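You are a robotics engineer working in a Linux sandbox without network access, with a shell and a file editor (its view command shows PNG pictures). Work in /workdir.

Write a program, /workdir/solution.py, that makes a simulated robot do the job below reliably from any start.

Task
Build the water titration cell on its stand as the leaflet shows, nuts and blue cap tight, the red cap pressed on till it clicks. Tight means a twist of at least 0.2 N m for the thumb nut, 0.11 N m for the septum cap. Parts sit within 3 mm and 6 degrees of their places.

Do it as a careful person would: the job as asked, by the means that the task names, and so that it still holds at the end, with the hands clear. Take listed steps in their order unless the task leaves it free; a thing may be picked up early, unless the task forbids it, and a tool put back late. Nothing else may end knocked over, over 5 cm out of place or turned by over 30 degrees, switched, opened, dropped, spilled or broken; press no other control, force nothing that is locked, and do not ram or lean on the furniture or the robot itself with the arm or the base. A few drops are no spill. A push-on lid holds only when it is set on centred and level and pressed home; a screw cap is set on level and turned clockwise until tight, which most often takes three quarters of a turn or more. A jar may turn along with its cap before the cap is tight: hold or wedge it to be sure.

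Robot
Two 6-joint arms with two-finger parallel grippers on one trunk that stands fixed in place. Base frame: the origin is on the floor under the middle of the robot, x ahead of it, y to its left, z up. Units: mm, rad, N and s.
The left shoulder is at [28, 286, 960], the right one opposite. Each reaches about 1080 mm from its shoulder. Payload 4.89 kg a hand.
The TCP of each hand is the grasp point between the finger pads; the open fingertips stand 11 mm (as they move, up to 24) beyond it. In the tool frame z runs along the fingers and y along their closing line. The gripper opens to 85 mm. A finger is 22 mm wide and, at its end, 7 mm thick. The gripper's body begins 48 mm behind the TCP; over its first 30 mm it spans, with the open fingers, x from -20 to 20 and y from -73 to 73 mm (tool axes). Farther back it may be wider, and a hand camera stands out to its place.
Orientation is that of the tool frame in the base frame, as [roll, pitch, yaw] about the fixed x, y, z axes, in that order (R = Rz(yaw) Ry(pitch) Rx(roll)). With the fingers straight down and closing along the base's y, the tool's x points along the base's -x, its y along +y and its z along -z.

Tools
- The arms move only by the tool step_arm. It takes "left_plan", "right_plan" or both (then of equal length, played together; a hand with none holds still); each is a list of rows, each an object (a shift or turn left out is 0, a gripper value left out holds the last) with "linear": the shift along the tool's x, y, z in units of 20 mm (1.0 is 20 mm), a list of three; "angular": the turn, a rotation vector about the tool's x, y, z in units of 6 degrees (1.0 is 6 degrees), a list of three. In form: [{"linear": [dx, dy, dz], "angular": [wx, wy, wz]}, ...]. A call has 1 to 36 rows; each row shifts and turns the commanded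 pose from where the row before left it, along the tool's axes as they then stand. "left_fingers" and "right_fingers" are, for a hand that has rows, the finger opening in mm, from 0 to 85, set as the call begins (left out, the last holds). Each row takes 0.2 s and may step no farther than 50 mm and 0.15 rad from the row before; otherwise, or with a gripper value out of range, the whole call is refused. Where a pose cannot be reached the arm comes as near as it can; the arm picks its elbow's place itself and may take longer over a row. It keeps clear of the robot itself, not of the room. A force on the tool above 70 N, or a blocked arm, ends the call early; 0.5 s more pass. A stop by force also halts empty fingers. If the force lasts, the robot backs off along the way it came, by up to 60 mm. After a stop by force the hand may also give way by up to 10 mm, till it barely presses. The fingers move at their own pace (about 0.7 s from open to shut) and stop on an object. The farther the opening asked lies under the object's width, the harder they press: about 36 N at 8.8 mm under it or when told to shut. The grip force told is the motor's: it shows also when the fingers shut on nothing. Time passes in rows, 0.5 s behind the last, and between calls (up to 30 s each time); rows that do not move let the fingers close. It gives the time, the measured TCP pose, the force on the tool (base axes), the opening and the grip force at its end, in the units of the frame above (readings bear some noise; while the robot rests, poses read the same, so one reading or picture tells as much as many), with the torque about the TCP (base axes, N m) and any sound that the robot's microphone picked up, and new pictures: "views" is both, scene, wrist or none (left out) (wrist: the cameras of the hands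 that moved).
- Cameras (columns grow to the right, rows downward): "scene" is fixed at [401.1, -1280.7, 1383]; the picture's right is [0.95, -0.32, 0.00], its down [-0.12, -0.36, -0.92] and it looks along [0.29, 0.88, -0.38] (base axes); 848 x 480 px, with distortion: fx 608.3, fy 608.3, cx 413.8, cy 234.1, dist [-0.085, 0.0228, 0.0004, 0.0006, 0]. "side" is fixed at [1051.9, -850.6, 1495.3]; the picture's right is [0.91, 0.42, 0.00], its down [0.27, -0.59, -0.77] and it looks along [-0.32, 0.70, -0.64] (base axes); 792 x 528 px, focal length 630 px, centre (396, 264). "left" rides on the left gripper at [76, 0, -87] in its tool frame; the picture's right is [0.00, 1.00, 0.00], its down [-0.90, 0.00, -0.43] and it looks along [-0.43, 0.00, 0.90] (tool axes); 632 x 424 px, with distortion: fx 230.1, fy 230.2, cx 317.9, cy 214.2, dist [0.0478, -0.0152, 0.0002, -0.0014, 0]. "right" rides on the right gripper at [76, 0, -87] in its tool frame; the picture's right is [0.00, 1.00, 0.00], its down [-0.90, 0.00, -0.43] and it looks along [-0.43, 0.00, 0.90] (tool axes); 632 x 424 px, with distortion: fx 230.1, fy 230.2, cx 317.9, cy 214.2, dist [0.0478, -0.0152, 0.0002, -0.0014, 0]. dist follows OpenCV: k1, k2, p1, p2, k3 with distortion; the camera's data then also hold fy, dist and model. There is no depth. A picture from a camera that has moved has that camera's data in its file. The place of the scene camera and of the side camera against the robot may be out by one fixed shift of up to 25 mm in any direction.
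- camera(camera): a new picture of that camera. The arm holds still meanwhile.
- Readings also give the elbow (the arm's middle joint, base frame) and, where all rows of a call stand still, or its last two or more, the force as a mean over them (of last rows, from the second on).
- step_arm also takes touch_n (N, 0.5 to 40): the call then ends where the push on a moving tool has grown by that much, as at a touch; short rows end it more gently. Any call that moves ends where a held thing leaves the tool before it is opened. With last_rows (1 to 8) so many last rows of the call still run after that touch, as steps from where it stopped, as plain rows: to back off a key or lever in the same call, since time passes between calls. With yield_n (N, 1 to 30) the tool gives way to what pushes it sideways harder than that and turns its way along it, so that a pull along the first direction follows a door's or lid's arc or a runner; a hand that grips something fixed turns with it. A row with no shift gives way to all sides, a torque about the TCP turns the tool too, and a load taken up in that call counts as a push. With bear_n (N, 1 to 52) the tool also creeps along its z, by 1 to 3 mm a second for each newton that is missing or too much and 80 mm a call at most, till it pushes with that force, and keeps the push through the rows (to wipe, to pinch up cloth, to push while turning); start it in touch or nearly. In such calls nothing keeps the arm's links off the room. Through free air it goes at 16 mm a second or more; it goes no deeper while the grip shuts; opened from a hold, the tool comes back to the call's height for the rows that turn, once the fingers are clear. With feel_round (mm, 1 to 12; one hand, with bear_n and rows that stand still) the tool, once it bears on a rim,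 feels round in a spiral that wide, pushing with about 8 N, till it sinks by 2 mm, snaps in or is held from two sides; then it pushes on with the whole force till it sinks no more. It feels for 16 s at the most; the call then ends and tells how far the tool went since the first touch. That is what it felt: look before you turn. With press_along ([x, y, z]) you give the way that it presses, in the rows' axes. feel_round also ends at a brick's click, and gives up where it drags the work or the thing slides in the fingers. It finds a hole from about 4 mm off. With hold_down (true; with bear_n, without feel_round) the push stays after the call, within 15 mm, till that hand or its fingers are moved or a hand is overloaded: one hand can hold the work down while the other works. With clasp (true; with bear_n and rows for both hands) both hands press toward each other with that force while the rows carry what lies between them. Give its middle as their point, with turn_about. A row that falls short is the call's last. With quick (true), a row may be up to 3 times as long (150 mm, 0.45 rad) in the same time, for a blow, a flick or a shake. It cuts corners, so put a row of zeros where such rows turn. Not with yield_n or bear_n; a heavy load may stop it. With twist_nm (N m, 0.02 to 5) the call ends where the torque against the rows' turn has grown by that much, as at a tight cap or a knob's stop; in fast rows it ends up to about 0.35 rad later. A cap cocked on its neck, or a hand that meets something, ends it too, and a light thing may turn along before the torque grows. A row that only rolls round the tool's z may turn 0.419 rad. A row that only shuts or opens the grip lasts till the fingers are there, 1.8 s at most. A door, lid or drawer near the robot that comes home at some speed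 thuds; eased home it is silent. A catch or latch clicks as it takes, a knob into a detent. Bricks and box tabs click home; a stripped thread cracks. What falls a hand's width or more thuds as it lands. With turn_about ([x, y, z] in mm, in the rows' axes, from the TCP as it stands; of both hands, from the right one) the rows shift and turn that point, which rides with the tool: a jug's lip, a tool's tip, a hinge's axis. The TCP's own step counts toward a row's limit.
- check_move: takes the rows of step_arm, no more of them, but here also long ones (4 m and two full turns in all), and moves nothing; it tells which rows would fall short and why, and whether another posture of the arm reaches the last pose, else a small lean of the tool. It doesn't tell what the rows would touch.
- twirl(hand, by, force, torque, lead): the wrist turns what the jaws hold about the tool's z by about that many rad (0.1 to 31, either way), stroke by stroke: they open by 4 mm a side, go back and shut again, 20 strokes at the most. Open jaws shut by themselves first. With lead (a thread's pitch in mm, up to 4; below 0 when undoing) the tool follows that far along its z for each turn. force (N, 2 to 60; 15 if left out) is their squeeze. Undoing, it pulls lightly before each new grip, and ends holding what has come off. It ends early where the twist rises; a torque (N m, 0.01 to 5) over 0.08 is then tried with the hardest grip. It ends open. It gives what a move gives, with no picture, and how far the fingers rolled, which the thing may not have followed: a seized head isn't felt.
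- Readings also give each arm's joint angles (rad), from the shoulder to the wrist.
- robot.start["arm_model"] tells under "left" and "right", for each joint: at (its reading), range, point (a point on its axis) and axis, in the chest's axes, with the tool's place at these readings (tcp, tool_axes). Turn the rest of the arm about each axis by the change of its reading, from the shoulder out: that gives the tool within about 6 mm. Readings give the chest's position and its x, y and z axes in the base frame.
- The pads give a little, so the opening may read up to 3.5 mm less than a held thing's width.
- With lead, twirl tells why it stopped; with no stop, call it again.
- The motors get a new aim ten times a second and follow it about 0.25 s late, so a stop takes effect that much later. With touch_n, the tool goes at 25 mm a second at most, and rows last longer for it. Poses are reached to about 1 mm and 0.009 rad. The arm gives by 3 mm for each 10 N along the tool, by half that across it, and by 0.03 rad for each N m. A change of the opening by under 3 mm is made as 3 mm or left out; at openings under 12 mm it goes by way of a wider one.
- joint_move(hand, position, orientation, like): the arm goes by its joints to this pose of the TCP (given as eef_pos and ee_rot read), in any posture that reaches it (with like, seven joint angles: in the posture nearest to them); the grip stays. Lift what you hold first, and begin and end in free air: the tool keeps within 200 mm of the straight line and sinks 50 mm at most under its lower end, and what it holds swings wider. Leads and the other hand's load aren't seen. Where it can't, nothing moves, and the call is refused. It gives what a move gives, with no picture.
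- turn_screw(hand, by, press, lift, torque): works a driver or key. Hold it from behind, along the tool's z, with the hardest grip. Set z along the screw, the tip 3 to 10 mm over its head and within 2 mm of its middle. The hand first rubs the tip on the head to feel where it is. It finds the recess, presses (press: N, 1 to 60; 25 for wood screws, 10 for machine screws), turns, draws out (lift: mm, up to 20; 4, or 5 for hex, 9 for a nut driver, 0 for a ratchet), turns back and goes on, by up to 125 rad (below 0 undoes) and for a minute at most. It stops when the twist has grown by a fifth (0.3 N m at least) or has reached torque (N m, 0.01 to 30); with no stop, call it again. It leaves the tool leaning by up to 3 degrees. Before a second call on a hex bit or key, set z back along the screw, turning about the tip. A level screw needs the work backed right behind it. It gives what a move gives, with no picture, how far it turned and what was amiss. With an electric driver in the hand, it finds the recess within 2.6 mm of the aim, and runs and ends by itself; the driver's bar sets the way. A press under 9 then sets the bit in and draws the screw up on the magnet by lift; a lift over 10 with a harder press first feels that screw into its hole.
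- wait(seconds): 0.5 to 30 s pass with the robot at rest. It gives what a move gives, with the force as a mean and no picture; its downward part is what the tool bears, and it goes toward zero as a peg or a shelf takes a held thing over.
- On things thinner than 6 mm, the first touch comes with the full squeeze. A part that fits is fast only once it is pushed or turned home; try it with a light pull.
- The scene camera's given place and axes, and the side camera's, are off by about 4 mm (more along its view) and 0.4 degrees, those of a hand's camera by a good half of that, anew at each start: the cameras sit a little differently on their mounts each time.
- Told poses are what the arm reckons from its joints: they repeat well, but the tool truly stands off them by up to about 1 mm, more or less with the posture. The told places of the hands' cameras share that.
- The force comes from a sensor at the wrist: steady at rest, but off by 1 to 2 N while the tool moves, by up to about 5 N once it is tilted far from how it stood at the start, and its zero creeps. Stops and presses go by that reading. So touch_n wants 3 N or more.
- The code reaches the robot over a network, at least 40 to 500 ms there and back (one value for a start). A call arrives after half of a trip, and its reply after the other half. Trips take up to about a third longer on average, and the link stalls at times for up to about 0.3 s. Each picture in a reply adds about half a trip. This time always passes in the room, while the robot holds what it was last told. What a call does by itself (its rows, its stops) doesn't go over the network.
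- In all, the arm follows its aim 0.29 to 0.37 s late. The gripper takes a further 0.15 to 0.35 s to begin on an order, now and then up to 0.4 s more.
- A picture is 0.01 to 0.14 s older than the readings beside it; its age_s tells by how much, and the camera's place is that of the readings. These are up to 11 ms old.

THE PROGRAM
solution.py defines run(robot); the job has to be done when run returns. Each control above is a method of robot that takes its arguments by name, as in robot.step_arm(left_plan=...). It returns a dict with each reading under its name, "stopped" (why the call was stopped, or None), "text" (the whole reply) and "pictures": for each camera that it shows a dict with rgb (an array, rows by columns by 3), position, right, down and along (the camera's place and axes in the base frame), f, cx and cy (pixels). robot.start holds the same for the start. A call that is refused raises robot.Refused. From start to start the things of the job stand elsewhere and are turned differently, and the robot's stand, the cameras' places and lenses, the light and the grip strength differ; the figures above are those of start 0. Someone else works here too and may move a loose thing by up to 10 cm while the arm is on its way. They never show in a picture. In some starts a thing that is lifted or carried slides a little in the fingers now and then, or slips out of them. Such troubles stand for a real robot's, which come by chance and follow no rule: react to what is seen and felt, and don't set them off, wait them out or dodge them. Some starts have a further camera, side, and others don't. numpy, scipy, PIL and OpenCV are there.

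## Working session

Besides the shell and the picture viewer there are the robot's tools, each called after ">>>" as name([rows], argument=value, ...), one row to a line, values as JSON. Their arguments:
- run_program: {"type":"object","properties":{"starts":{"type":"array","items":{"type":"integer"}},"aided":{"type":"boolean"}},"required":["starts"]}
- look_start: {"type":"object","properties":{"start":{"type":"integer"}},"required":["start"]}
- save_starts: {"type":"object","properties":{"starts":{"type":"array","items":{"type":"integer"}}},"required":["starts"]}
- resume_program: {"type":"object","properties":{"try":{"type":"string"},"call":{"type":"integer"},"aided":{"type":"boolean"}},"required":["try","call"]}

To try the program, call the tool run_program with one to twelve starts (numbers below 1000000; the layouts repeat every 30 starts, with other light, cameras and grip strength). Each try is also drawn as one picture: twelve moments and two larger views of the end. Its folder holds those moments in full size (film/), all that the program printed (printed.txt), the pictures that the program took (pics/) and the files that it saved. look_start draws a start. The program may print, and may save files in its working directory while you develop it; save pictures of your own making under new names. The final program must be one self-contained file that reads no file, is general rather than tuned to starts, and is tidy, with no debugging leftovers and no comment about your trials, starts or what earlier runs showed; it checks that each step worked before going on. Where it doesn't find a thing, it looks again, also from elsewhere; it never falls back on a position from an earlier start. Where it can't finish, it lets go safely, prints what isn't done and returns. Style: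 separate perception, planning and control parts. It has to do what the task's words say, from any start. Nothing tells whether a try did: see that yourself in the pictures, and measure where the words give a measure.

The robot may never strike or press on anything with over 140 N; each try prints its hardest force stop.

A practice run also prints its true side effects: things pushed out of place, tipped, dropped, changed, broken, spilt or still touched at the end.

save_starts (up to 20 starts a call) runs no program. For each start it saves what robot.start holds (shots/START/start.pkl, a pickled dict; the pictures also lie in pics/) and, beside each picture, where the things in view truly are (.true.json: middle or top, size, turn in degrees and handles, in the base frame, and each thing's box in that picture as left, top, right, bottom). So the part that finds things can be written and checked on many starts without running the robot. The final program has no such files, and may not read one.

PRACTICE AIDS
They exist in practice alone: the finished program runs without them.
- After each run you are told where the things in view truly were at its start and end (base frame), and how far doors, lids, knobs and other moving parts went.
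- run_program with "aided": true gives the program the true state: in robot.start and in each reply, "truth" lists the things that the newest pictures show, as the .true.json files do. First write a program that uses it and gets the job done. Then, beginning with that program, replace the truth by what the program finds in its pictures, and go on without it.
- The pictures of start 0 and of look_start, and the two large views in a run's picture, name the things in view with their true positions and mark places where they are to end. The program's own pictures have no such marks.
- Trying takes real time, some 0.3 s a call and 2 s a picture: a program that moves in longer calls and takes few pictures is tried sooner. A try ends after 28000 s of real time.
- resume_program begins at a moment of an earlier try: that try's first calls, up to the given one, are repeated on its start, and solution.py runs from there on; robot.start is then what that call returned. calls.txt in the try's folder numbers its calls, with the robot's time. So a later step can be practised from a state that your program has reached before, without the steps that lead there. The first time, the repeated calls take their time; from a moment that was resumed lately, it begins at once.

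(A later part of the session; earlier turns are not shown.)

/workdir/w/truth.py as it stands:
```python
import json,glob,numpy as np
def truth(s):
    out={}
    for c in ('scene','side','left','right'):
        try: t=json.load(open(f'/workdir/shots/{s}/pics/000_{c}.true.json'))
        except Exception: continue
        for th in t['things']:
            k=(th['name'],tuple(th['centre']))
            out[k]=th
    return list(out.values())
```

```bash
cd /workdir/w && cat show.py | head -60; cat src/10_shape.py
```

```text
"""show.py run:shot[,shot] ... [-r radius px] [-s scale] [-k kinds] [-p] : crops round the fingertips, with the scene's belief drawn"""
from off import *
import argparse
ap=argparse.ArgumentParser(); ap.add_argument('w',nargs='+'); ap.add_argument('-r',type=int,default=100); ap.add_argument('-s',type=int,default=3); ap.add_argument('-k',default=''); ap.add_argument('-p',action='store_true'); ap.add_argument('-c',type=int,default=3); ap.add_argument('-z',type=float,default=45); ap.add_argument('-f',action='store_true'); ap.add_argument('-g',type=float,default=1.0)
a=ap.parse_args(); ims=[]
for w in a.w:
    run,ns=w.split(':'); D={d['n']:d for d in shots(run)}
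    for n in ns.split(','):
        d=D[int(n)] if int(n)>0 else D[max(D)+int(n)]; v=view_of(d); v.raw=(255*(v.raw/255.)**(1/a.g)).astype(np.uint8)
        TH=[(k,d['tool']@ih if ih is not None and not f else T) for k,T,f,ih in d['things']]
        items=[(SHAPES[k],T) for k,T in TH if not a.k or k in a.k.split(',')]
        crop=None if a.f else (apply(d['tool'],(0,0,a.z)),a.r)
        if a.p: ims.append(draw(v,[],a.s,crop))
        if a.k!='none': ims.append(draw(v,items,a.s,crop,others=[(SHAPES[k],T) for k,T in TH]))
sheet(ims,min(a.c,len(ims)),'a.png')


# ======================================================================================================
# Shapes
# ======================================================================================================

class Tube:
    """A cylinder along z, with a bore if `inner` is given. Clear tubes hide nothing."""

    def __init__(self, outer, low, high, inner=0.0, at=(0, 0), colour=None, clear=False, edges='tbijs'):
        self.outer, self.low, self.high, self.inner = outer, low, high, inner
        self.at = np.array([at[0], at[1], 0.0])
        self.colour, self.clear, self.kinds = colour, clear, edges

    def edges(self, eye, spacing):
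        """Points and tangents of the top and bottom rims (t, b), those of the bore (i, j) and the sides (s)."""
        for kind, radius, z in zip('tbij', (self.outer, self.outer, self.inner, self.inner), (self.high, self.low) * 2):
            if kind in self.kinds and radius:
                ring = circle(int(np.clip(2 * np.pi * radius / spacing, 6, 72)))
                yield self.at + ring * radius + UP * z, np.cross(UP, ring)
        to_eye = (eye - self.at)[:2]
        if 's' in self.kinds and np.linalg.norm(to_eye) > 1.05 * self.outer:
            length = self.high - self.low
            n = int(np.clip(length / spacing + 0.5, 1, 24))
            z = self.low + (np.arange(n) + 0.5) * length / n
            for sign in (-1, 1):
                a = np.arctan2(to_eye[1], to_eye[0]) + sign * np.arccos(self.outer / np.linalg.norm(to_eye))
                yield self.at + self.outer * np.array([np.cos(a), np.sin(a), 0]) + np.outer(z, UP), np.tile(UP, (n, 1))

    def hides(self, points, eye):
        p, d = points - self.at, eye - points
        with np.errstate(divide='ignore', invalid='ignore'):
            a, b = (self.low + 0.1 - p[:, 2]) / d[:, 2], (self.high - 0.1 - p[:, 2]) / d[:, 2]
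            first, last = np.maximum(np.minimum(a, b), 0), np.minimum(np.maximum(a, b), 1)
            nearest = np.clip(-(p[:, :2] * d[:, :2]).sum(1) / ((d[:, :2] ** 2).sum(1) + 1e-9), first, last)
            r_first, r_last, r_nearest = (np.linalg.norm(p[:, :2] + t[:, None] * d[:, :2], axis=1)
                                          for t in (first, last, nearest))
            bore = self.inner + 0.1 if self.inner else -1
            return (first < last) & (r_nearest < self.outer - 0.1) & (np.maximum(r_first, r_last) > bore)

    def surface(self, spacing, margin=0.0):
        """Points on the wall and both ends, `margin` away from the rims."""
        heights = np.linspace(self.low + margin, self.high - margin, int((self.high - self.low) / spacing) + 2)
        radii = np.linspace(self.inner + margin, self.outer - margin, int((self.outer - self.inner) / spacing) + 2)
        rings = [(self.outer, z) for z in heights] + [(r, z) for r in radii for z in (self.low, self.high)]
        return np.vstack([self.at + circle(int(2 * np.pi * r / spacing) + 4) * r + UP * z for r, z in rings])


class Slab:
    """A convex outline (anticlockwise) drawn out along z."""

    def __init__(self, outline, low, high, colour=None, edges='t'):
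        self.corners = np.column_stack([outline, np.zeros(len(outline))])
        self.sides = np.roll(self.corners, -1, 0) - self.corners
        self.normals = unit(np.cross(self.sides, UP))
        self.low, self.high, self.colour, self.clear, self.kinds = low, high, colour, False, edges

    @classmethod
    def box(cls, x0, x1, y0, y1, low, high, **options):
        return cls([(x0, y0), (x1, y0), (x1, y1), (x0, y1)], low, high, **options)

    def rim(self, spacing):
        lengths = np.linalg.norm(self.sides, axis=1)
        ends = np.cumsum(lengths)
        along = np.arange(spacing / 2, ends[-1], spacing)
        side = np.searchsorted(ends, along)
        tangents = unit(self.sides)[side]
        return self.corners[side] + tangents * (along - (ends - lengths)[side])[:, None], tangents

    def edges(self, eye, spacing):
        points, tangents = self.rim(2 * spacing)
        for kind, z in (('t', self.high), ('b', self.low)):
            if kind in self.kinds:
                yield points + UP * z, tangents

    def hides(self, points, eye):
        normals = np.vstack([self.normals, UP, -UP])
        limits = np.r_[(self.normals * self.corners).sum(1), self.high, -self.low] - 0.1
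        room, rate = limits - points @ normals.T, (eye - points) @ normals.T + 1e-9
        first = np.where(rate < 0, room / rate, 0).max(1)
        last = np.where(rate > 0, room / rate, 1).min(1)
        return np.maximum(first, 0) < np.minimum(last, 1)

    def surface(self, spacing, margin=0.0):
        rim = self.rim(spacing)[0]
        wall = [rim + UP * z for z in np.linspace(self.low + margin, self.high - margin,
                                                  int((self.high - self.low) / spacing) + 2)]
        lo, hi = self.corners.min(0), self.corners.max(0)
        grid = np.array(list(itertools.product(np.arange(lo[0], hi[0], spacing), np.arange(lo[1], hi[1], spacing),
                                               [self.high])))
        inside = (grid @ self.normals.T < (self.normals * self.corners).sum(1) - margin).all(1)
        return np.vstack(wall + [grid[inside], self.corners + UP * self.high])


class Shape:
    """Tubes and slabs in one frame, whose origin is the middle of the underside."""

    def __init__(self, *pieces, spacing=3.0):
        self.pieces = pieces
        self.cloud = np.vstack([piece.surface(spacing) for piece in pieces])
        self.height = self.cloud[:, 2].max()
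        self.radius = np.linalg.norm(self.cloud[:, :2], axis=1).max()
        self.small = bool(self.radius < 20)
        self.middle = UP * self.height / 2
        self.extent = np.linalg.norm(self.cloud - self.middle, axis=1).max()
        painted = [piece for piece in pieces if piece.colour]
        self.colour = painted[0].colour if painted else None
        self.paint = np.vstack([piece.surface(spacing, 1.2) for piece in painted or pieces])

    def hides(self, points, eye):
        hidden = np.zeros(len(points), bool)
        for piece in self.pieces:
            if not piece.clear:
                hidden |= piece.hides(points, eye)
        return hidden

    def edges(self, eye, spacing):
        points, tangents = map(np.vstack, zip(*(e for piece in self.pieces for e in piece.edges(eye, spacing))))
        seen = ~self.hides(points, eye)
        return points[seen], tangents[seen]

    def outline(self, level):
        """The edges on one level, as seen from straight above."""
        points, tangents = self.edges(UP * 1e5, 0.5)
        on_it = (np.abs(points[:, 2] - level) < 0.6) & (tangents[:, 2] == 0)
        return points[on_it], tangents[on_it]
```

```bash
cd /workdir/w && cat src/20_view.py
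```

```text
# ======================================================================================================
# Perception
# ======================================================================================================

# Hue (degrees), its spread and the least chroma of each colour, against the bench as the neutral one.
HUES = {'red': (34, 11, 0.3), 'orange': (50, 10, 0.4), 'pink': (24, 14, 0.17), 'yellow': (75, 14, 0.28),
        'green': (163, 25, 0.2), 'blue': (-117, 18, 0.27), 'purple': (-51, 22, 0.14), 'tan': (58, 14, 0.2)}


def ramp(x, low, high):
    return np.clip((x - low) / (high - low), 0, 1)


def camera_pose(picture):
    axes = np.column_stack([picture[k] for k in ('right', 'down', 'along')])
    return pose(picture['position'], Rotation.from_matrix(axes).as_matrix())


class Camera:
    """What is learned about a camera: the correction of its told pose, and the bench's colour in it."""

    def __init__(self):
        self.mount = np.eye(4)
        self.neutral = None


class View:
    """One picture, less the parts that the boxes in `masked` cover."""

    def __init__(self, picture, camera, masked=()):
        self.told = camera_pose(picture)
        self.camera = camera
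        self.focal = np.array([picture['f'], picture.get('fy', picture['f'])])
        self.centre = np.array([picture['cx'], picture['cy']])
        self.dist = np.array(picture.get('dist', np.zeros(5)), float)
        raw = picture['rgb'].astype(np.float32)
        grain = 1.5 * np.median(np.abs(raw - cv2.blur(raw, (3, 3))))
        self.rgb = cv2.GaussianBlur(raw, (0, 0), 0.7 + 0.08 * min(grain, 6))
        self.floor = 1.5 + 0.25 * grain
        self.slant = slant_field(self.rgb, self.floor)
        self.free = self.uncovered(masked)
        if camera.neutral is None:
            camera.neutral = np.median(self.rgb[self.free > 0], axis=0)
        self.tints = {}

    def uncovered(self, boxes):
        free = np.zeros(self.rgb.shape[:2], np.uint8)
        free[4:-4, 4:-4] = 1
        for corners in boxes:
            outline = cv2.convexHull(np.round(self.project(corners)).astype(np.int32))
            cv2.fillConvexPoly(free, outline, 0)
            cv2.polylines(free, [outline], True, 0, 3)
        return free

    def tint(self, colour):
        """How much each pixel has this colour (0 to 1). Black and white are judged against their surroundings."""
        if colour not in self.tints:
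            r, g, b = np.log((self.rgb + 8) / (self.camera.neutral + 8)).transpose(2, 0, 1)
            hue = (r - g) / 2 ** 0.5 + 1j * (r + g - 2 * b) / 6 ** 0.5
            if colour in HUES:
                angle, spread, chroma = HUES[colour]
                off = np.angle(hue * np.exp(-1j * angle * DEG)) / (spread * DEG)
                tint = np.exp(-off ** 4) * ramp(np.abs(hue), 0.4 * chroma, chroma)
            else:
                light = self.rgb.mean(2)
                wide, close = (cv2.resize(cv2.medianBlur(light[::4, ::4].astype(np.uint8), size), light.shape[::-1])
                               for size in (29, 9))
                contrast = np.log((light + 8) / (8.0 + (np.minimum(wide, close) if colour == 'white' else wide)))
                low, high = {'black': (-0.1, -0.45), 'white': (0.1, 0.35), 'metal': (-0.5, -0.1)}[colour]
                tint = ramp(contrast, low, high) * ramp(np.abs(hue), 0.3, 0.2)
            self.tints[colour] = tint.astype(np.float32)
        return self.tints[colour]

    @property
    def frame(self):
        return self.told @ self.camera.mount

    @property
    def eye(self):
        return self.frame[:3, 3]

    def project(self, points):
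        frame = self.frame
        p = (points - frame[:3, 3]) @ frame[:3, :3]
        depth = np.maximum(p[..., 2], 1e-2)
        x, y = np.clip(p[..., 0] / depth, -4, 4), np.clip(p[..., 1] / depth, -4, 4)
        k1, k2, p1, p2, k3 = self.dist
        r2 = np.minimum(x * x + y * y, 3.0)
        gain = 1 + r2 * (k1 + r2 * (k2 + r2 * k3))
        return np.stack([x * gain + 2 * p1 * x * y + p2 * (r2 + 2 * x * x),
                         y * gain + p1 * (r2 + 2 * y * y) + 2 * p2 * x * y], -1) * self.focal + self.centre

    @staticmethod
    def read(image, pixels, how=cv2.INTER_LINEAR):
        grid = pixels.astype(np.float32).reshape(len(pixels), -1, 2)
        return cv2.remap(image, grid, None, how).reshape(pixels.shape[:-1] + image.shape[2:])

    def shows(self, pixels):
        return self.read(self.free, pixels, cv2.INTER_NEAREST) > 0

    def edges(self, shape, T, others=(), spacing=3.0):
        """The edges of a shape at T that face this camera: their points and their normals in the picture."""
        eye = self.eye
        step = spacing * np.linalg.norm(eye - T[:3, 3]) / self.focal[0]
        points, tangents = shape.edges(apply(inverse(T), eye), step)
        points, tangents = apply(T, points), tangents @ T[:3, :3].T
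        seen = self.unhidden(points, others) & (np.abs((unit(points - eye) * tangents).sum(1)) < 0.93)
        points, tangents = points[seen], tangents[seen]
        along = unit(self.project(points + 0.1 * tangents) - self.project(points))
        return points, np.column_stack([-along[:, 1], along[:, 0]])

    def unhidden(self, points, others):
        """Which points none of the `others` (shapes with poses) hides."""
        eye, seen = self.eye, np.ones(len(points), bool)
        sight = unit(points - eye)
        for shape, T in others:
            to_it = apply(T, shape.middle) - eye
            near = seen & (to_it @ to_it - (sight @ to_it) ** 2 < shape.extent ** 2)
            if near.any():
                back = inverse(T)
                seen[near] = ~shape.hides(apply(back, points[near]), apply(back, eye))
        return seen

    def agreement(self, pixels, normals):
        """1 where the picture has an edge with this normal, 0 where it has none, -1 where one crosses."""
        slant = self.read(self.slant, pixels)
        nx, ny = normals[..., 0], normals[..., 1]
        return slant[..., 0] * (nx * nx - ny * ny) + slant[..., 1] * 2 * nx * ny

    def nearest_edges(self, pixels, normals, reach):
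        """How far along each normal the likeliest edge lies (px), and how clear it is (0 to 1)."""
        steps = np.arange(-reach - 1, reach + 1.01, 0.5)
        line = pixels[:, None] + normals[:, None] * steps[:, None]
        colours = self.read(self.rgb, line, cv2.INTER_CUBIC)
        slope = np.linalg.norm(colours[:, 2:] - colours[:, :-2], axis=2)
        before, here, after, steps = slope[:, :-2], slope[:, 1:-1], slope[:, 2:], steps[2:-2]
        fits = np.maximum(self.agreement(line[:, 2:-2], normals[:, None]), 0) * self.shows(line[:, 2:-2])
        merit = (here > before) * (here >= after) * fits * np.sqrt(here) * np.exp(-(steps / reach) ** 2)
        best = np.arange(len(pixels)), merit.argmax(1)
        a, b, c = before[best], here[best], after[best]
        offset = steps[best[1]] + 0.25 * np.clip((a - c) / (a - 2 * b + c - 1e-6), -2, 2)
        return offset, (merit[best] > 0) * fits[best] * np.minimum(b / (6 * self.floor), 1)


class HandView(View):
    """A picture from a hand's camera, less the parts that the hand covers."""

    def __init__(self, picture, camera, tool, opening):
        self.tool, self.opening = tool, opening
        self.boxes = apply(tool, hand_corners(opening)[:12])
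        super().__init__(picture, camera, self.boxes)

    def with_fingers(self):
        """The same picture with the fingertips left in, and their frame."""
        view = copy.copy(self)
        view.free = self.uncovered(self.boxes[4:])
        return view, self.tool @ pose(axes=rot_x(np.pi / 2))


def slant_field(rgb, floor):
    """The direction of the colour gradient as a doubled angle, fading where it is weaker than `floor`."""
    gx, gy = (cv2.Sobel(rgb, cv2.CV_32F, *order, scale=0.125) for order in ((1, 0), (0, 1)))
    xx, yy, xy = (gx * gx).sum(2), (gy * gy).sum(2), (gx * gy).sum(2)
    return np.dstack([xx - yy, 2 * xy]) / (xx + yy + np.float32(3 * floor ** 2))[..., None]


def edge_match(shape, T, views, shifts=None, others=()):
    """Mean agreement of the pictures with a shape's edges, at T or at each of several shifts from it."""
    moves = np.zeros((1, 3)) if shifts is None else shifts
    total, count = np.zeros(len(moves)), np.zeros(len(moves))
    for view in views:
        points, normals = view.edges(shape, T, others)
        if len(points):
            pixels = view.project(points + moves[:, None])
            shown = view.shows(pixels)
            total += (view.agreement(pixels, normals) * shown).sum(1)
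            count += shown.sum(1)
    match = total / (count + 8)
    return match[0] if shifts is None else match


ON_BENCH = (5, 5, 0, 0, 0, 0)
FLAT = (5, 5, 0, 0, 0, 0.1)
FREE = (4, 4, 4, 0.1, 0.1, 0.1)
MOUNT_DOUBT = np.array([2.5, 2.5, 2.5, 0.005, 0.005, 0.005])


def twist(step):
    return pose(step[:3], Rotation.from_rotvec(step[3:]).as_matrix())


def untwist(T):
    return np.r_[T[:3, 3], Rotation.from_matrix(T[:3, :3]).as_rotvec()]


def edge_equations(view, shape, T, reach, others):
    """Each edge point, the gradient of its picture position along its normal, its offset and its weight."""
    points, normals = view.edges(shape, T, others)
    pixels = view.project(points)
    shown = view.shows(pixels) if len(points) else np.zeros(0, bool)
    if not shown.any():
        return None
    points, normals, pixels = points[shown], normals[shown], pixels[shown]
    offset, weight = view.nearest_edges(pixels, normals, reach)
    gradient = ((view.project(points[:, None] + 0.1 * np.eye(3)) - pixels[:, None]) * normals[:, None]).sum(2) / 0.1
    return points, gradient, offset, weight


def fit(items, reaches=(5, 3, 2, 1.5), others=(), camera=None, axes=np.eye(3)):
    """Moves shapes till their edges lie on those in the pictures, and returns their poses.

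    An item is a shape, a first pose, its views and the doubt about its shifts and turns along `axes` (0: fixed).
    If a camera is given, its mount is corrected along with them.
    """
    poses = [item[1] for item in items]
    doubt = np.concatenate([item[3] for item in items] + [MOUNT_DOUBT * bool(camera)]).astype(float)
    moved = np.zeros(len(doubt))
    for reach in reaches:
        rows, offsets, weights = [], [], []
        for k, (shape, _, views, _) in enumerate(items):
            middle = apply(poses[k], shape.middle)
            for view in views:
                found = edge_equations(view, shape, poses[k], reach, others)
                if found is None:
                    continue
                points, gradient, offset, weight = found
                block = np.zeros((len(points), len(doubt)))
                block[:, 6 * k:6 * k + 6] = np.hstack([gradient @ axes, np.cross(points - middle, gradient) @ axes])
                if view.camera is camera:
                    own = view.frame[:3, :3]
                    block[:, -6:] = -np.hstack([gradient @ own, np.cross(points - view.eye, gradient) @ own])
                rows.append(block * doubt), offsets.append(offset), weights.append(weight)
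        if not rows:
            break
        rows, offsets, weights = np.vstack(rows), np.concatenate(offsets), np.concatenate(weights)
        if camera:
            moved[-6:] = untwist(camera.mount) / MOUNT_DOUBT
        step = np.zeros(len(doubt))
        for _ in range(6):
            weighted = rows * (weights / (1 + ((offsets - rows @ step) / (0.3 * reach)) ** 2) ** 2)[:, None]
            step = np.linalg.solve(weighted.T @ rows + np.eye(len(doubt)), weighted.T @ offsets - moved)
        moved += step
        step = (step * doubt).reshape(-1, 6)
        for k, item in enumerate(items):
            spin = Rotation.from_rotvec(axes @ step[k, 3:]).as_matrix()
            poses[k] = shifted(turned(poses[k], spin, apply(poses[k], item[0].middle)), axes @ step[k, :3])
        if camera:
            camera.mount = camera.mount @ twist(step[-1])
    return poses


def refine(shape, T, views, doubt, **options):
    return fit([(shape, T, views, doubt)], **options)[0]


def colour_match(shape, T, views, others=()):
    """How much of a shape's painted surface has its colour in the pictures."""
    total, count = 0.0, 0.0
    points = apply(T, shape.paint)
    for view in views:
        pixels = view.project(points)
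        seen = view.shows(pixels) & view.unhidden(points, [(shape, T), *others])
        weight = 1 / np.linalg.norm(view.eye - T[:3, 3]) ** 2
        total += weight * view.read(view.tint(shape.colour), pixels)[seen].sum()
        count += weight * seen.sum()
    return total / count if count else 0.0


def likeness(shape, T, views, others=()):
    """How much the pictures look like this shape at T (0 to 1)."""
    match = edge_match(shape, T, views, others=others)
    return match * min(1.0, 0.1 + 1.5 * colour_match(shape, T, views, others)) if shape.colour else match


def clearer(shape, T, rival, views, others=()):
    """By how much the pictures favour a rival pose over T. Each clear edge counts for a pose, each faint one against it."""
    sums, count = np.zeros(2), 1
    for (k, P), view in itertools.product(enumerate((T, rival)), views):
        points, normals = view.edges(shape, P, others, 1.5)
        pixels = view.project(points)
        shown = view.shows(pixels) if len(points) else np.zeros(0, bool)
        if shown.any():
            pixels, normals = pixels[shown], normals[shown]
            step = np.linalg.norm(view.read(view.rgb, pixels + normals) - view.read(view.rgb, pixels - normals), axis=1)
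            sums[k] += (np.maximum(view.agreement(pixels, normals), 0) * np.minimum(step / (24 * view.floor), 1) - 0.39).sum()
            count += len(pixels) / 2
    return (sums[1] - sums[0]) / count


class Chart:
    """A level grid round a frame's origin, on which pictures are laid out as if seen from straight above."""

    def __init__(self, frame, low, high, cell):
        self.frame, self.low, self.cell = frame, low, cell
        x, y = np.meshgrid(np.arange(low[0], high[0], cell), np.arange(low[1], high[1], cell))
        self.points = apply(frame, np.dstack([x, y, 0 * x]))
        self.points[..., 2] = BENCH

    def vacant(self, others):
        """0 under and close by the `others`, 1 elsewhere."""
        vacant = np.ones(self.points.shape[:2], np.uint8)
        for shape, T in others:
            cells = (apply(inverse(self.frame) @ T, shape.cloud)[:, :2] - self.low) / self.cell
            cv2.fillConvexPoly(vacant, cv2.convexHull(np.round(cells).astype(np.int32)), 0)
        return cv2.erode(vacant, None)

    def drape(self, others):
        """Lifts the grid onto the tops of the `others`."""
        tops = np.full(self.points.shape[:2], BENCH)
        for shape, T in others:
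            points = apply(T, shape.cloud)
            x, y = np.round((apply(inverse(self.frame), points)[:, :2] - self.low) / self.cell).astype(int).T
            on_it = (x >= 0) & (x < tops.shape[1]) & (y >= 0) & (y < tops.shape[0])
            np.maximum.at(tops, (y[on_it], x[on_it]), points[on_it, 2])
        self.points[..., 2] = cv2.morphologyEx(tops, cv2.MORPH_CLOSE, np.ones((3, 3)))

    def blobs(self, views, colour, height, radius):
        """How much of a disc round each grid point, `height` above the bench, has this colour."""
        total, count = 0, 0
        for view in views:
            pixels = view.project(self.points + UP * height)
            weight = view.shows(pixels) * np.float32(300 / np.linalg.norm(self.points - view.eye, axis=2)) ** 3
            total, count = total + view.read(view.tint(colour), pixels) * weight, count + weight
        mean = total / (count + 0.05)
        inside, around = (cv2.GaussianBlur(mean, (0, 0), k * radius / self.cell) for k in (0.5, 1.5))
        return inside - 0.7 * around

    def outlines(self, views, points, tangents, yaws):
        """The best agreement of a level outline with the pictures at each grid point, and its yaw."""
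        slant, count = 0, 0
        for view in views:
            pixels = view.project(self.points + UP * points[:, 2].mean())
            weight = cv2.erode(np.float32(view.shows(pixels)), None)
            weight *= np.float32(300 / np.linalg.norm(self.points - view.eye, axis=2)) ** 2
            slant = slant + slant_field(view.read(view.rgb, pixels), view.floor) * weight[..., None]
            count = count + weight
        slant = slant / (count[..., None] + 0.3 * np.median(count[count > 0]) if count.any() else 1)
        n = int(np.linalg.norm(points[:, :2], axis=1).max() / self.cell) + 2
        scores = []
        for yaw in yaws:
            axes = self.frame[:3, :3].T @ rot_z(yaw)
            (x, y, _), (tx, ty, _) = np.round(axes @ points.T / self.cell).astype(int) + n, axes @ tangents.T
            mask = np.zeros((2, 2 * n + 1, 2 * n + 1), np.float32)
            np.add.at(mask, (0, y, x), ty * ty - tx * tx)
            np.add.at(mask, (1, y, x), -2 * tx * ty)
            scores.append(sum(cv2.filter2D(slant[..., k], -1, mask[k] / len(x), borderType=cv2.BORDER_CONSTANT)
                              for k in (0, 1)))
        return np.max(scores, 0), np.asarray(yaws)[np.argmax(scores, 0)]

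    def peaks(self, score, count, least):
        """The grid indices of the highest peaks."""
        top = (score == maximum_filter(score, int(12 / self.cell) * 2 + 1)) & (score > max(least, 0.35 * score.max()))
        return [tuple(k) for k in np.argwhere(top)[np.argsort(-score[top])[:count]]]


def level_shifts(reach, step):
    line = np.arange(-reach, reach + step / 2, step)
    return np.array(list(itertools.product(line, line, [0.0])))


def best_of(shape, poses, views, shifts, others=()):
    """The best match among these poses, each tried at all the shifts."""
    matches = np.array([edge_match(shape, T, views, shifts, others) for T in poses])
    k, j = np.unravel_index(matches.argmax(), matches.shape)
    return matches[k, j], shifted(poses[k], shifts[j])
```

```bash
cd /workdir/w && python show.py 022_start6:50,51,52 022_start18:42,43,44 -r 50 -s 5 -z 70 -k none -p -c 3
```

```text
(no output)
```

View /workdir/w/a.png

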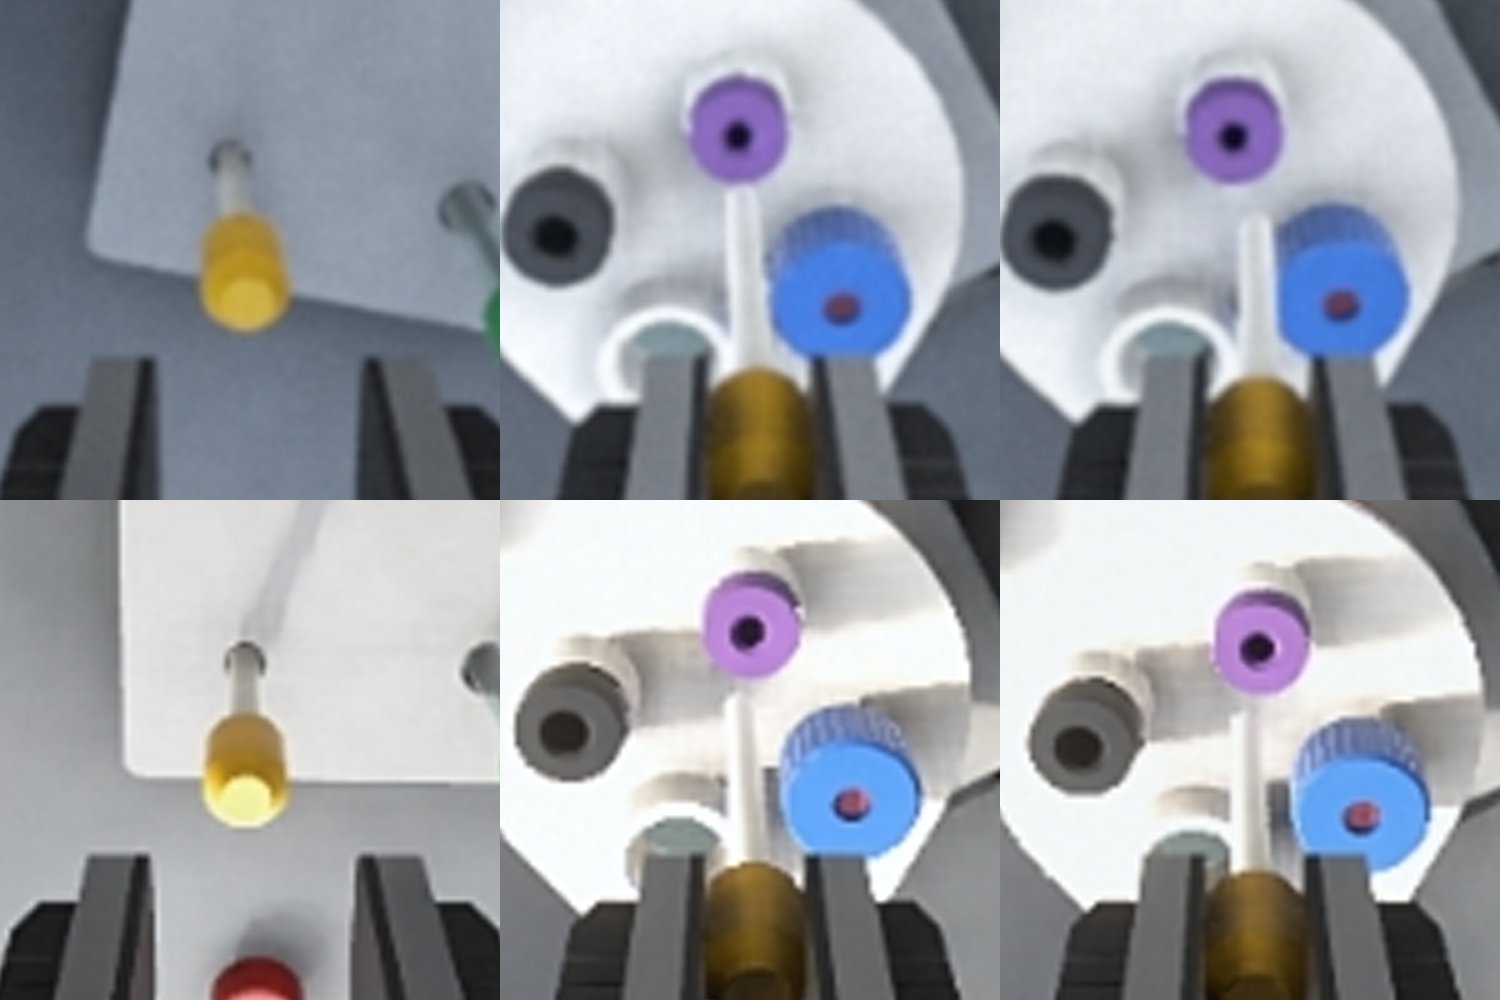

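```bash
cd /workdir && for k in drain indicator generator 'drying tube'; do echo "== $k"; for s in 6 7 9 13 18 19 20 23 27 28; do grep -v '^ *#' runs/022_start$s/log.txt | awk -v k="$k" -v s=$s '/^PLAN/{on=index($0,"PLAN " k)} on&&/in hand|TRUE|LEFT|TOP/{gsub(/array|\(|\)/,""); gsub(/  +/," "); sub(/in hand/,"ih"); printf "%s |", $0} END{print " <" s}' | sed -e 's/\], \[[^]]*\]\]/]/g' -e "s/$k//g" | cut -c1-210; done; done
```

```text
== drain
 ih [[ 0. , -0.2, -0. ] [[-1. , -0.1, -0. ] [0.39 0.51] | TRUE  [ 1.5 -1.1 -0.7] tilt 2 | LEFT  70.2 of 70 | LEFT after feeling 68.5 | ih [[0.1, 0.8, 0. ] [[1. , 0.4, 0. ] [0.38 0.09] | TRUE  [2. 0.3 1.6] tilt 
 ih [[-0.9, -0.3, -0. ] [[-0.5, -0.4, -0. ] [0.5 0.48] | TRUE  [-0.3 -1. -1.6] tilt 0 | LEFT  1.8 of 70 | TOP  0.3 | TOP pressed -0.1 [-0.23 -1.15 24.28] False | <7
 ih [[-0. , -0.4, 0. ] [[ 0.6, 0. , -0. ] [0.38 0.56] | TRUE  [ 1.6 -1. 0.1] tilt 1 | LEFT  5.6 of 70 | LEFT after feeling -0.7 | TOP  -0.1 | TOP pressed -0.5 [-1.92 -0.02 24.07] False | <9
 ih [[ 0.1, -0.6, 0. ] [[-1.1, 0.5, -0. ] [0.4 0.51] | TRUE  [ 0.5 -0.7 0.3] tilt 2 | LEFT  21.2 of 70 | LEFT after feeling 0.2 | TOP  -0.0 | TOP pressed -0.9 [-2.48 -2.14 23.07] False | <13
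 ih [[ 0., -0., -0.] [[ 1.2, 0.1, -0. ] [0.28 0.42] | TRUE  [1.2 0.4 0. ] tilt 3 | LEFT  70.1 of 70 | LEFT after feeling 67.9 | ih [[ 0.3, -0.2, 0. ] [[-0.4, 0.6, -0. ] [0.21 0.25] | TRUE  [2.4 1. 2.6] tilt 5 |
 ih [[-0. , -0.5, -0. ] [[-1.5, -0.3, 0. ] [0.37 0.34] | TRUE  [-0. -1.1 -0.4] tilt 2 | LEFT  0.5 of 70 | TOP  -0.2 | TOP pressed -0.6 [-1.26 0.99 23.58] False | <19
 ih [[-0.2, -0.1, -0. ] [[-0.4, -0.5, -0. ] [0.48 0.51] | TRUE  [-0.8 -0.2 -0.2] tilt 1 | LEFT  0.5 of 70 | TOP  0.4 | TOP pressed 0.1 [ 0.15 -1.3 23.97] False | <20
 ih [[-0. , 0.2, 0. ] [[0.8, 0. , 0. ] [0.38 0.46] | TRUE  [-0.4 0.9 -0.3] tilt 2 | LEFT  0.5 of 70 | TOP  0.8 | TOP pressed 0.2 [-2.26 -0.36 23.32] False | <23
 ih [[ 0. , 0.3, -0. ] [[ 0.6, -0.2, -0. ] [0.33 0.27] | TRUE  [-0.4 0.2 -1.1] tilt 1 | LEFT  0.8 of 70 | TOP  -0.2 | TOP pressed -0.6 [-0.29 -0.53 23.63] False | <27
 ih [[ 0.1, -0. , -0. ] [[-0.3, -0.3, -0. ] [0.41 0.43] | TRUE  [-0.4 -0.9 0.2] tilt 1 | LEFT  0.4 of 70 | TOP  0.3 | TOP pressed -0.1 [-3.61 -1.11 24.74] False | <28
== indicator
 <6
 ih [[ 0., -0., 0.] [[0. , 0.4, 0. ] [0.34 0.42] | TRUE  [1.3 0.4 0.5] tilt 1 | LEFT  0.3 of 68 | TOP  0.4 | TOP pressed 0.2 [-1.5 0.87 24.01] False | <7
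 ih [[-0. , -0.1, -0. ] [[-0.2, 0.8, 0. ] [0.3 0.38] | TRUE  [0.5 1. 2.4] tilt 2 | LEFT  64.8 of 68 | LEFT after feeling -2.0 | TOP  -0.2 | TOP pressed -0.5 [-1.61 0.34 23.14] False | <9
 ih [[-0. , 0.2, -0. ] [[-0.8, 0.2, -0. ] [0.38 0.41] | TRUE  [-0.4 0.6 0.7] tilt 1 | LEFT  9.9 of 68 | LEFT after feeling -0.1 | TOP  0.4 | TOP pressed 0.2 [-1.4 0.13 22.63] False | <13
 <18
 ih [[-0.1, 0.1, -0. ] [[ 0.1, -0.1, 0. ] [0.36 0.4 ] | TRUE  [ 0.2 -0.8 0.3] tilt 1 | LEFT  -0.4 of 68 | TOP  -0.2 | TOP pressed -0.4 [ 0.67 0.02 22.94] False | <19
 ih [[-0.2, 0.2, -0. ] [[-0.9, -0. , -0. ] [0.21 0.27] | TRUE  [0.6 0.5 0.2] tilt 2 | LEFT  0.1 of 68 | TOP  0.3 | TOP pressed 0.1 [-0.44 -0.01 23.12] False | <20
 ih [[ 0. , -0.3, 0. ] [[-0.8, 0.3, 0. ] [0.46 0.35] | TRUE  [-0.8 -0.5 0.8] tilt 2 | LEFT  -0.4 of 68 | TOP  1.1 | TOP pressed 0.0 [-1.26 -0.52 23.41] False | <23
 ih [[-0.1, 0.2, -0. ] [[-0.6, 0.4, 0. ] [0.21 0.28] | TRUE  [ 1.9 -0.3 0.5] tilt 1 | LEFT  0.3 of 68 | TOP  -0.1 | TOP pressed -0.3 [-1.74 -0.7 23.42] False | <27
 ih [[-0.2, 0.2, -0. ] [[ 0.4, 0. , -0. ] [0.41 0.41] | TRUE  [0.4 0.4 0.5] tilt 1 | LEFT  -0.3 of 68 | TOP  0.1 | TOP pressed -0.1 [-1.73 -0.63 23.3 ] False | <28
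== generator
 <6
 ih [[-0.1, 0.2, -0. ] [[ 0.7, -0.6, 0. ] [0.55 0.57] | TRUE  [ 0.5 -0.5 0.2] tilt 1 | LEFT  0.2 of 60 | TOP  1.6 | TOP pressed 1.1 [ 0.49 -0.98 23.39] False | <7
 ih [[0. , 0.1, 0. ] [[ 0.1, -0.1, -0. ] [0.41 0.49] | TRUE  [ 0.5 0.9 -0.2] tilt 0 | LEFT  0.2 of 60 | TOP  -0.0 | TOP pressed -0.1 [-1.31 -0.29 23.69] False | <9
 ih [[ 0.6, 0.1, -0. ] [[ 0.2, -0.4, 0. ] [0.54 0.58] | TRUE  [1.6 0.7 0.5] tilt 0 | LEFT  0.3 of 60 | TOP  0.6 | TOP pressed 0.0 [-1.22 -1.27 23.45] False | <13
 <18
 ih [[ 0.2, -0.2, -0. ] [[ 1.1, -0.7, -0. ] [0.38 0.41] | TRUE  [ 0.2 -0.9 0.2] tilt 1 | LEFT  0.2 of 60 | TOP  0.1 | TOP pressed -0.2 [-1.89 -1. 24.25] False | <19
 ih [[0.8, 0.1, 0. ] [[-0.1, -0.1, -0. ] [0.45 0.59] | TRUE  [ 0.5 -0.8 0.7] tilt 1 | LEFT  0.1 of 60 | TOP  -0.5 | TOP pressed -0.6 [-0.74 -0.2 23.71] False | <20
 ih [[ 0.9, 0.2, -0. ] [[ 0.2, -0.6, 0. ] [0.55 0.59] | TRUE  [ 2. 1.2 -0.2] tilt 0 | LEFT  0.2 of 60 | TOP  1.2 | TOP pressed 0.8 [-0.2 -0.11 22.61] False | <23
 ih [[ 0.3, 0.4, -0. ] [[-0.1, -0.3, 0. ] [0.56 0.58] | TRUE  [ 2.3 1.4 -0.4] tilt 0 | LEFT  0.3 of 60 | TOP  0.5 | TOP pressed 0.4 [-2.31 -1.92 22.96] False | <27
 ih [[-0.1, -0.1, -0. ] [[ 0.5, -0.4, -0. ] [0.44 0.49] | TRUE  [-0.3 -0.7 0. ] tilt 0 | LEFT  0.2 of 60 | TOP  0.4 | TOP pressed 0.2 [-1.51 -1.97 23.52] False | <28
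== drying tube
 <6
 ih [[ 0.8, 0. , -0. ] [[ 1., 1., -0.] [0.56 0.56] | TRUE  [-0.8 -0.1 -0.3] tilt 0 | LEFT  0.6 of 18 | TOP  0.3 | TOP pressed 0.2 [ 0.18 0.02 23.09] False | <7
 ih [[ 0.2, 0.1, -0. ] [[0.6, 0. , 0. ] [0.57 0.6 ] | TRUE  [-0. 1.1 -0.2] tilt 0 | LEFT  0.6 of 18 | TOP  -0.2 | TOP pressed -0.3 [-2.03 -1.34 23.5 ] False | <9
 ih [[-0. , 0.2, 0. ] [[-0.9, 0.7, 0. ] [0.59 0.67] | TRUE  [ 0.4 -0. 0.1] tilt 0 | LEFT  0.4 of 18 | TOP  0.8 | TOP pressed 0.6 [-1.07 -1.04 23.42] False | <13
 <18
 ih [[0.3, 0.1, 0. ] [[-0.3, 0.6, 0. ] [0.59 0.59] | TRUE  [-0.1 -1.1 0.1] tilt 0 | LEFT  0.5 of 18 | TOP  -0.2 | TOP pressed -0.3 [ 0.62 -0.12 24.43] False | <19
 ih [[0.6, 0. , 0. ] [[-0.8, 0.6, 0. ] [0.53 0.57] | TRUE  [-0.3 -0.9 0.8] tilt 0 | LEFT  0.5 of 18 | TOP  -0.4 | TOP pressed -0.5 [-1.51 0.34 23.89] False | <20
 ih [[ 0.5, -0. , -0. ] [[ 0.1, -0.1, 0. ] [0.59 0.62] | TRUE  [-0.8 -0.3 0.1] tilt 0 | LEFT  0.5 of 18 | TOP  1.2 | TOP pressed 1.2 [-1.98 -0.27 23.8 ] False | TOP harder 1.0 [-3.3 -1.36 53.13] False | <23
 ih [[ 0.5, 0.4, -0. ] [[-1.2, -1. , 0. ] [0.55 0.55] | TRUE  [-2. 0.5 0.3] tilt 0 | LEFT  18.5 of 18 | LEFT after feeling 0.6 | TOP  0.6 | TOP pressed 0.4 [-2.59 0.98 23.09] False | <27
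 ih [[ 0.5, -0.1, -0. ] [[ 0.9, 0.8, -0. ] [0.62 0.62] | TRUE  [-0.3 -0.2 -0.4] tilt 0 | LEFT  0.7 of 18 | TOP  0.4 | TOP pressed 0.2 [ 0.48 1.16 23.63] False | <28
```

```bash
cd /workdir && for s in 6 7 9 13 18 19 20 23 27 28; do grep 'TRUE' runs/022_start$s/log.txt | python3 -c "
import sys,re
o=[]
for l in sys.stdin:
    m=re.match(r'\s*TRUE (.*?) \[(.*)\] tilt (.*)',l); v=[float(x) for x in m[2].split()]
    if max(map(abs,v))>1.7 or (m[3]!='None' and float(m[3])>3 and m[1]!='stirrer'): o.append(f'{m[1]} {v} t{m[3]}')
print($s,' | '.join(o))"; done
```

```text
6 cell [-0.6, -1.8, -0.7] t0 | cover [-3.2, -1.4, -2.6] t5 | nut [-1.8, -1.5, -0.6] t0 | bush [-1.8, 0.2, 0.0] t0 | drain [2.0, 0.3, 1.6] t6 | drain [2.7, -1.4, 4.1] t7
7 blue cap [-2.3, -0.9, 0.2] t0
9 indicator [0.5, 1.0, 2.4] t2
13 cell [-2.6, -2.0, -0.3] t1 | cover [0.0, -1.9, 0.3] t0 | nut [2.5, 1.0, -0.3] t1
18 drain [2.4, 1.0, 2.6] t5 | drain [2.6, 1.0, 4.8] t7
19 
20 seal ring [0.3, -1.9, -0.1] t0
23 cover [0.2, -2.0, -0.0] t0 | generator [2.0, 1.2, -0.2] t0
27 indicator [1.9, -0.3, 0.5] t1 | generator [2.3, 1.4, -0.4] t0 | drying tube [-2.0, 0.5, 0.3] t0
28 
```

```bash
cd /workdir && for s in 7 9 13 20 27 28; do echo -n "$s: "; awk '/^PLAN/{on=index($0,"PLAN indicator")} on&&/shot/{printf "%s ", $2}' runs/022_start$s/log.txt; echo; done; cat w/off.py | head -50; cat w/build.sh
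```

```text
7: 44 45 
9: 73 74 
13: 41 42 
20: 44 45 
27: 38 39 
28: 44 45 
"""offline helper: loads the real source + saved views"""
import glob, pickle, os, sys, time
sys.path.insert(0, '/workdir/w')
src = ''.join(open(f).read() for f in sorted(glob.glob('/workdir/w/src/*.py')))
open('/tmp/all_src.py', 'w').write(src)
def log(*a): print(*a)
def trace(*a): pass
def keep(*a): pass
def log_truth(*a): pass
exec(compile(src, '/tmp/all_src.py', 'exec'))
np.set_printoptions(precision=2, suppress=True, linewidth=200)
from truth import truth
def shots(run):
    out = []
    with open(f'/workdir/runs/{run}/views.pkl', 'rb') as f:
        while True:
            try: d = pickle.load(f)
            except EOFError: break
            d['picture']['rgb'] = cv2.imdecode(d['picture'].pop('png'), 1); out.append(d)
    return out
def view_of(d, cam=None):
    if cam is None: cam = Camera(); cam.mount = d['mount'].copy(); cam.neutral = d.get('neutral')
    v = HandView(d['picture'], cam, d['tool'], d['opening'])
    v.hand, v.raw = d['hand'], d['picture']['rgb']
    return v
SURVEYS = {int(p.split('start')[-1]): os.path.basename(p) for p in sorted(glob.glob('/workdir/runs/01[23]_start*'))}
def draw(view, items, scale=2, crop=None, colour=(0, 255, 0), others=()):
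    im = cv2.resize(view.raw, None, fx=scale, fy=scale, interpolation=cv2.INTER_CUBIC)
    for shape, T in items:
        p, _ = view.edges(shape, T, others)
        if len(p):
            for u in view.project(p):
                cv2.circle(im, tuple(np.round(((u + 0.5) * scale - 0.5)).astype(int)), 0 if scale < 4 else 1, colour, -1)
    if crop is not None:
        c = (view.project(crop[0]) + 0.5) * scale; r = crop[1] * scale
        im = cv2.getRectSubPix(im, (2 * r, 2 * r), (float(round(c[0])) - 0.5, float(round(c[1])) - 0.5))
    return im
def sheet(ims, cols, path):
    ims = list(ims); ims += [ims[0] * 0] * (-len(ims) % cols)
    cv2.imwrite(path, np.vstack([np.hstack(ims[i:i + cols]) for i in range(0, len(ims), cols)])[..., ::-1])
NAMES = {'titration cell': 'cell', 'cell stirrer': 'stirrer', 'seal ring': 'seal ring', 'cell cover': 'cover', 'septum': 'septum', 'electrode bush': 'bush', 'bored stopper': 'stopper',
         'indicator electrode': 'indicator', 'drain tube': 'drain', 'generator electrode': 'generator', 'drying tube': 'drying tube', 'thumb nut': 'nut', 'septum cap': 'blue cap',
         'drying tube cap': 'red cap', 'electrode holder': 'holder'}
def true_poses(s):
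    out = []
    for t in truth(s % 30):
        k = NAMES.get(t['name'])
        if not k: continue
        sh = SHAPES[k]; R = rot_z(t['yaw'] * DEG)
        if k == 'stirrer': R = R @ rot_y(np.pi / 2)
#!/bin/bash
# usage: build.sh experiment.py [run tag] -> solution.py with dev hooks (and the state of a checkpoint)
cd /workdir; cat w/src/*.py w/dev.py w/lib7.py "w/$1" > solution.py
if [ -n "$2" ]; then L=$(grep -F "'tag': '$3'" runs/$2/state.txt | tail -1); echo "STATE = $L" >> solution.py; echo "$L" | cut -c1-50; fi
python3 -m py_compile solution.py
```

```bash
cd /workdir/w && python show.py 022_start7:44,45 022_start9:73,74 022_start20:44,45 022_start27:38,39 -r 45 -s 4 -z 75 -k none -p -c 4
```

```text
(no output)
```

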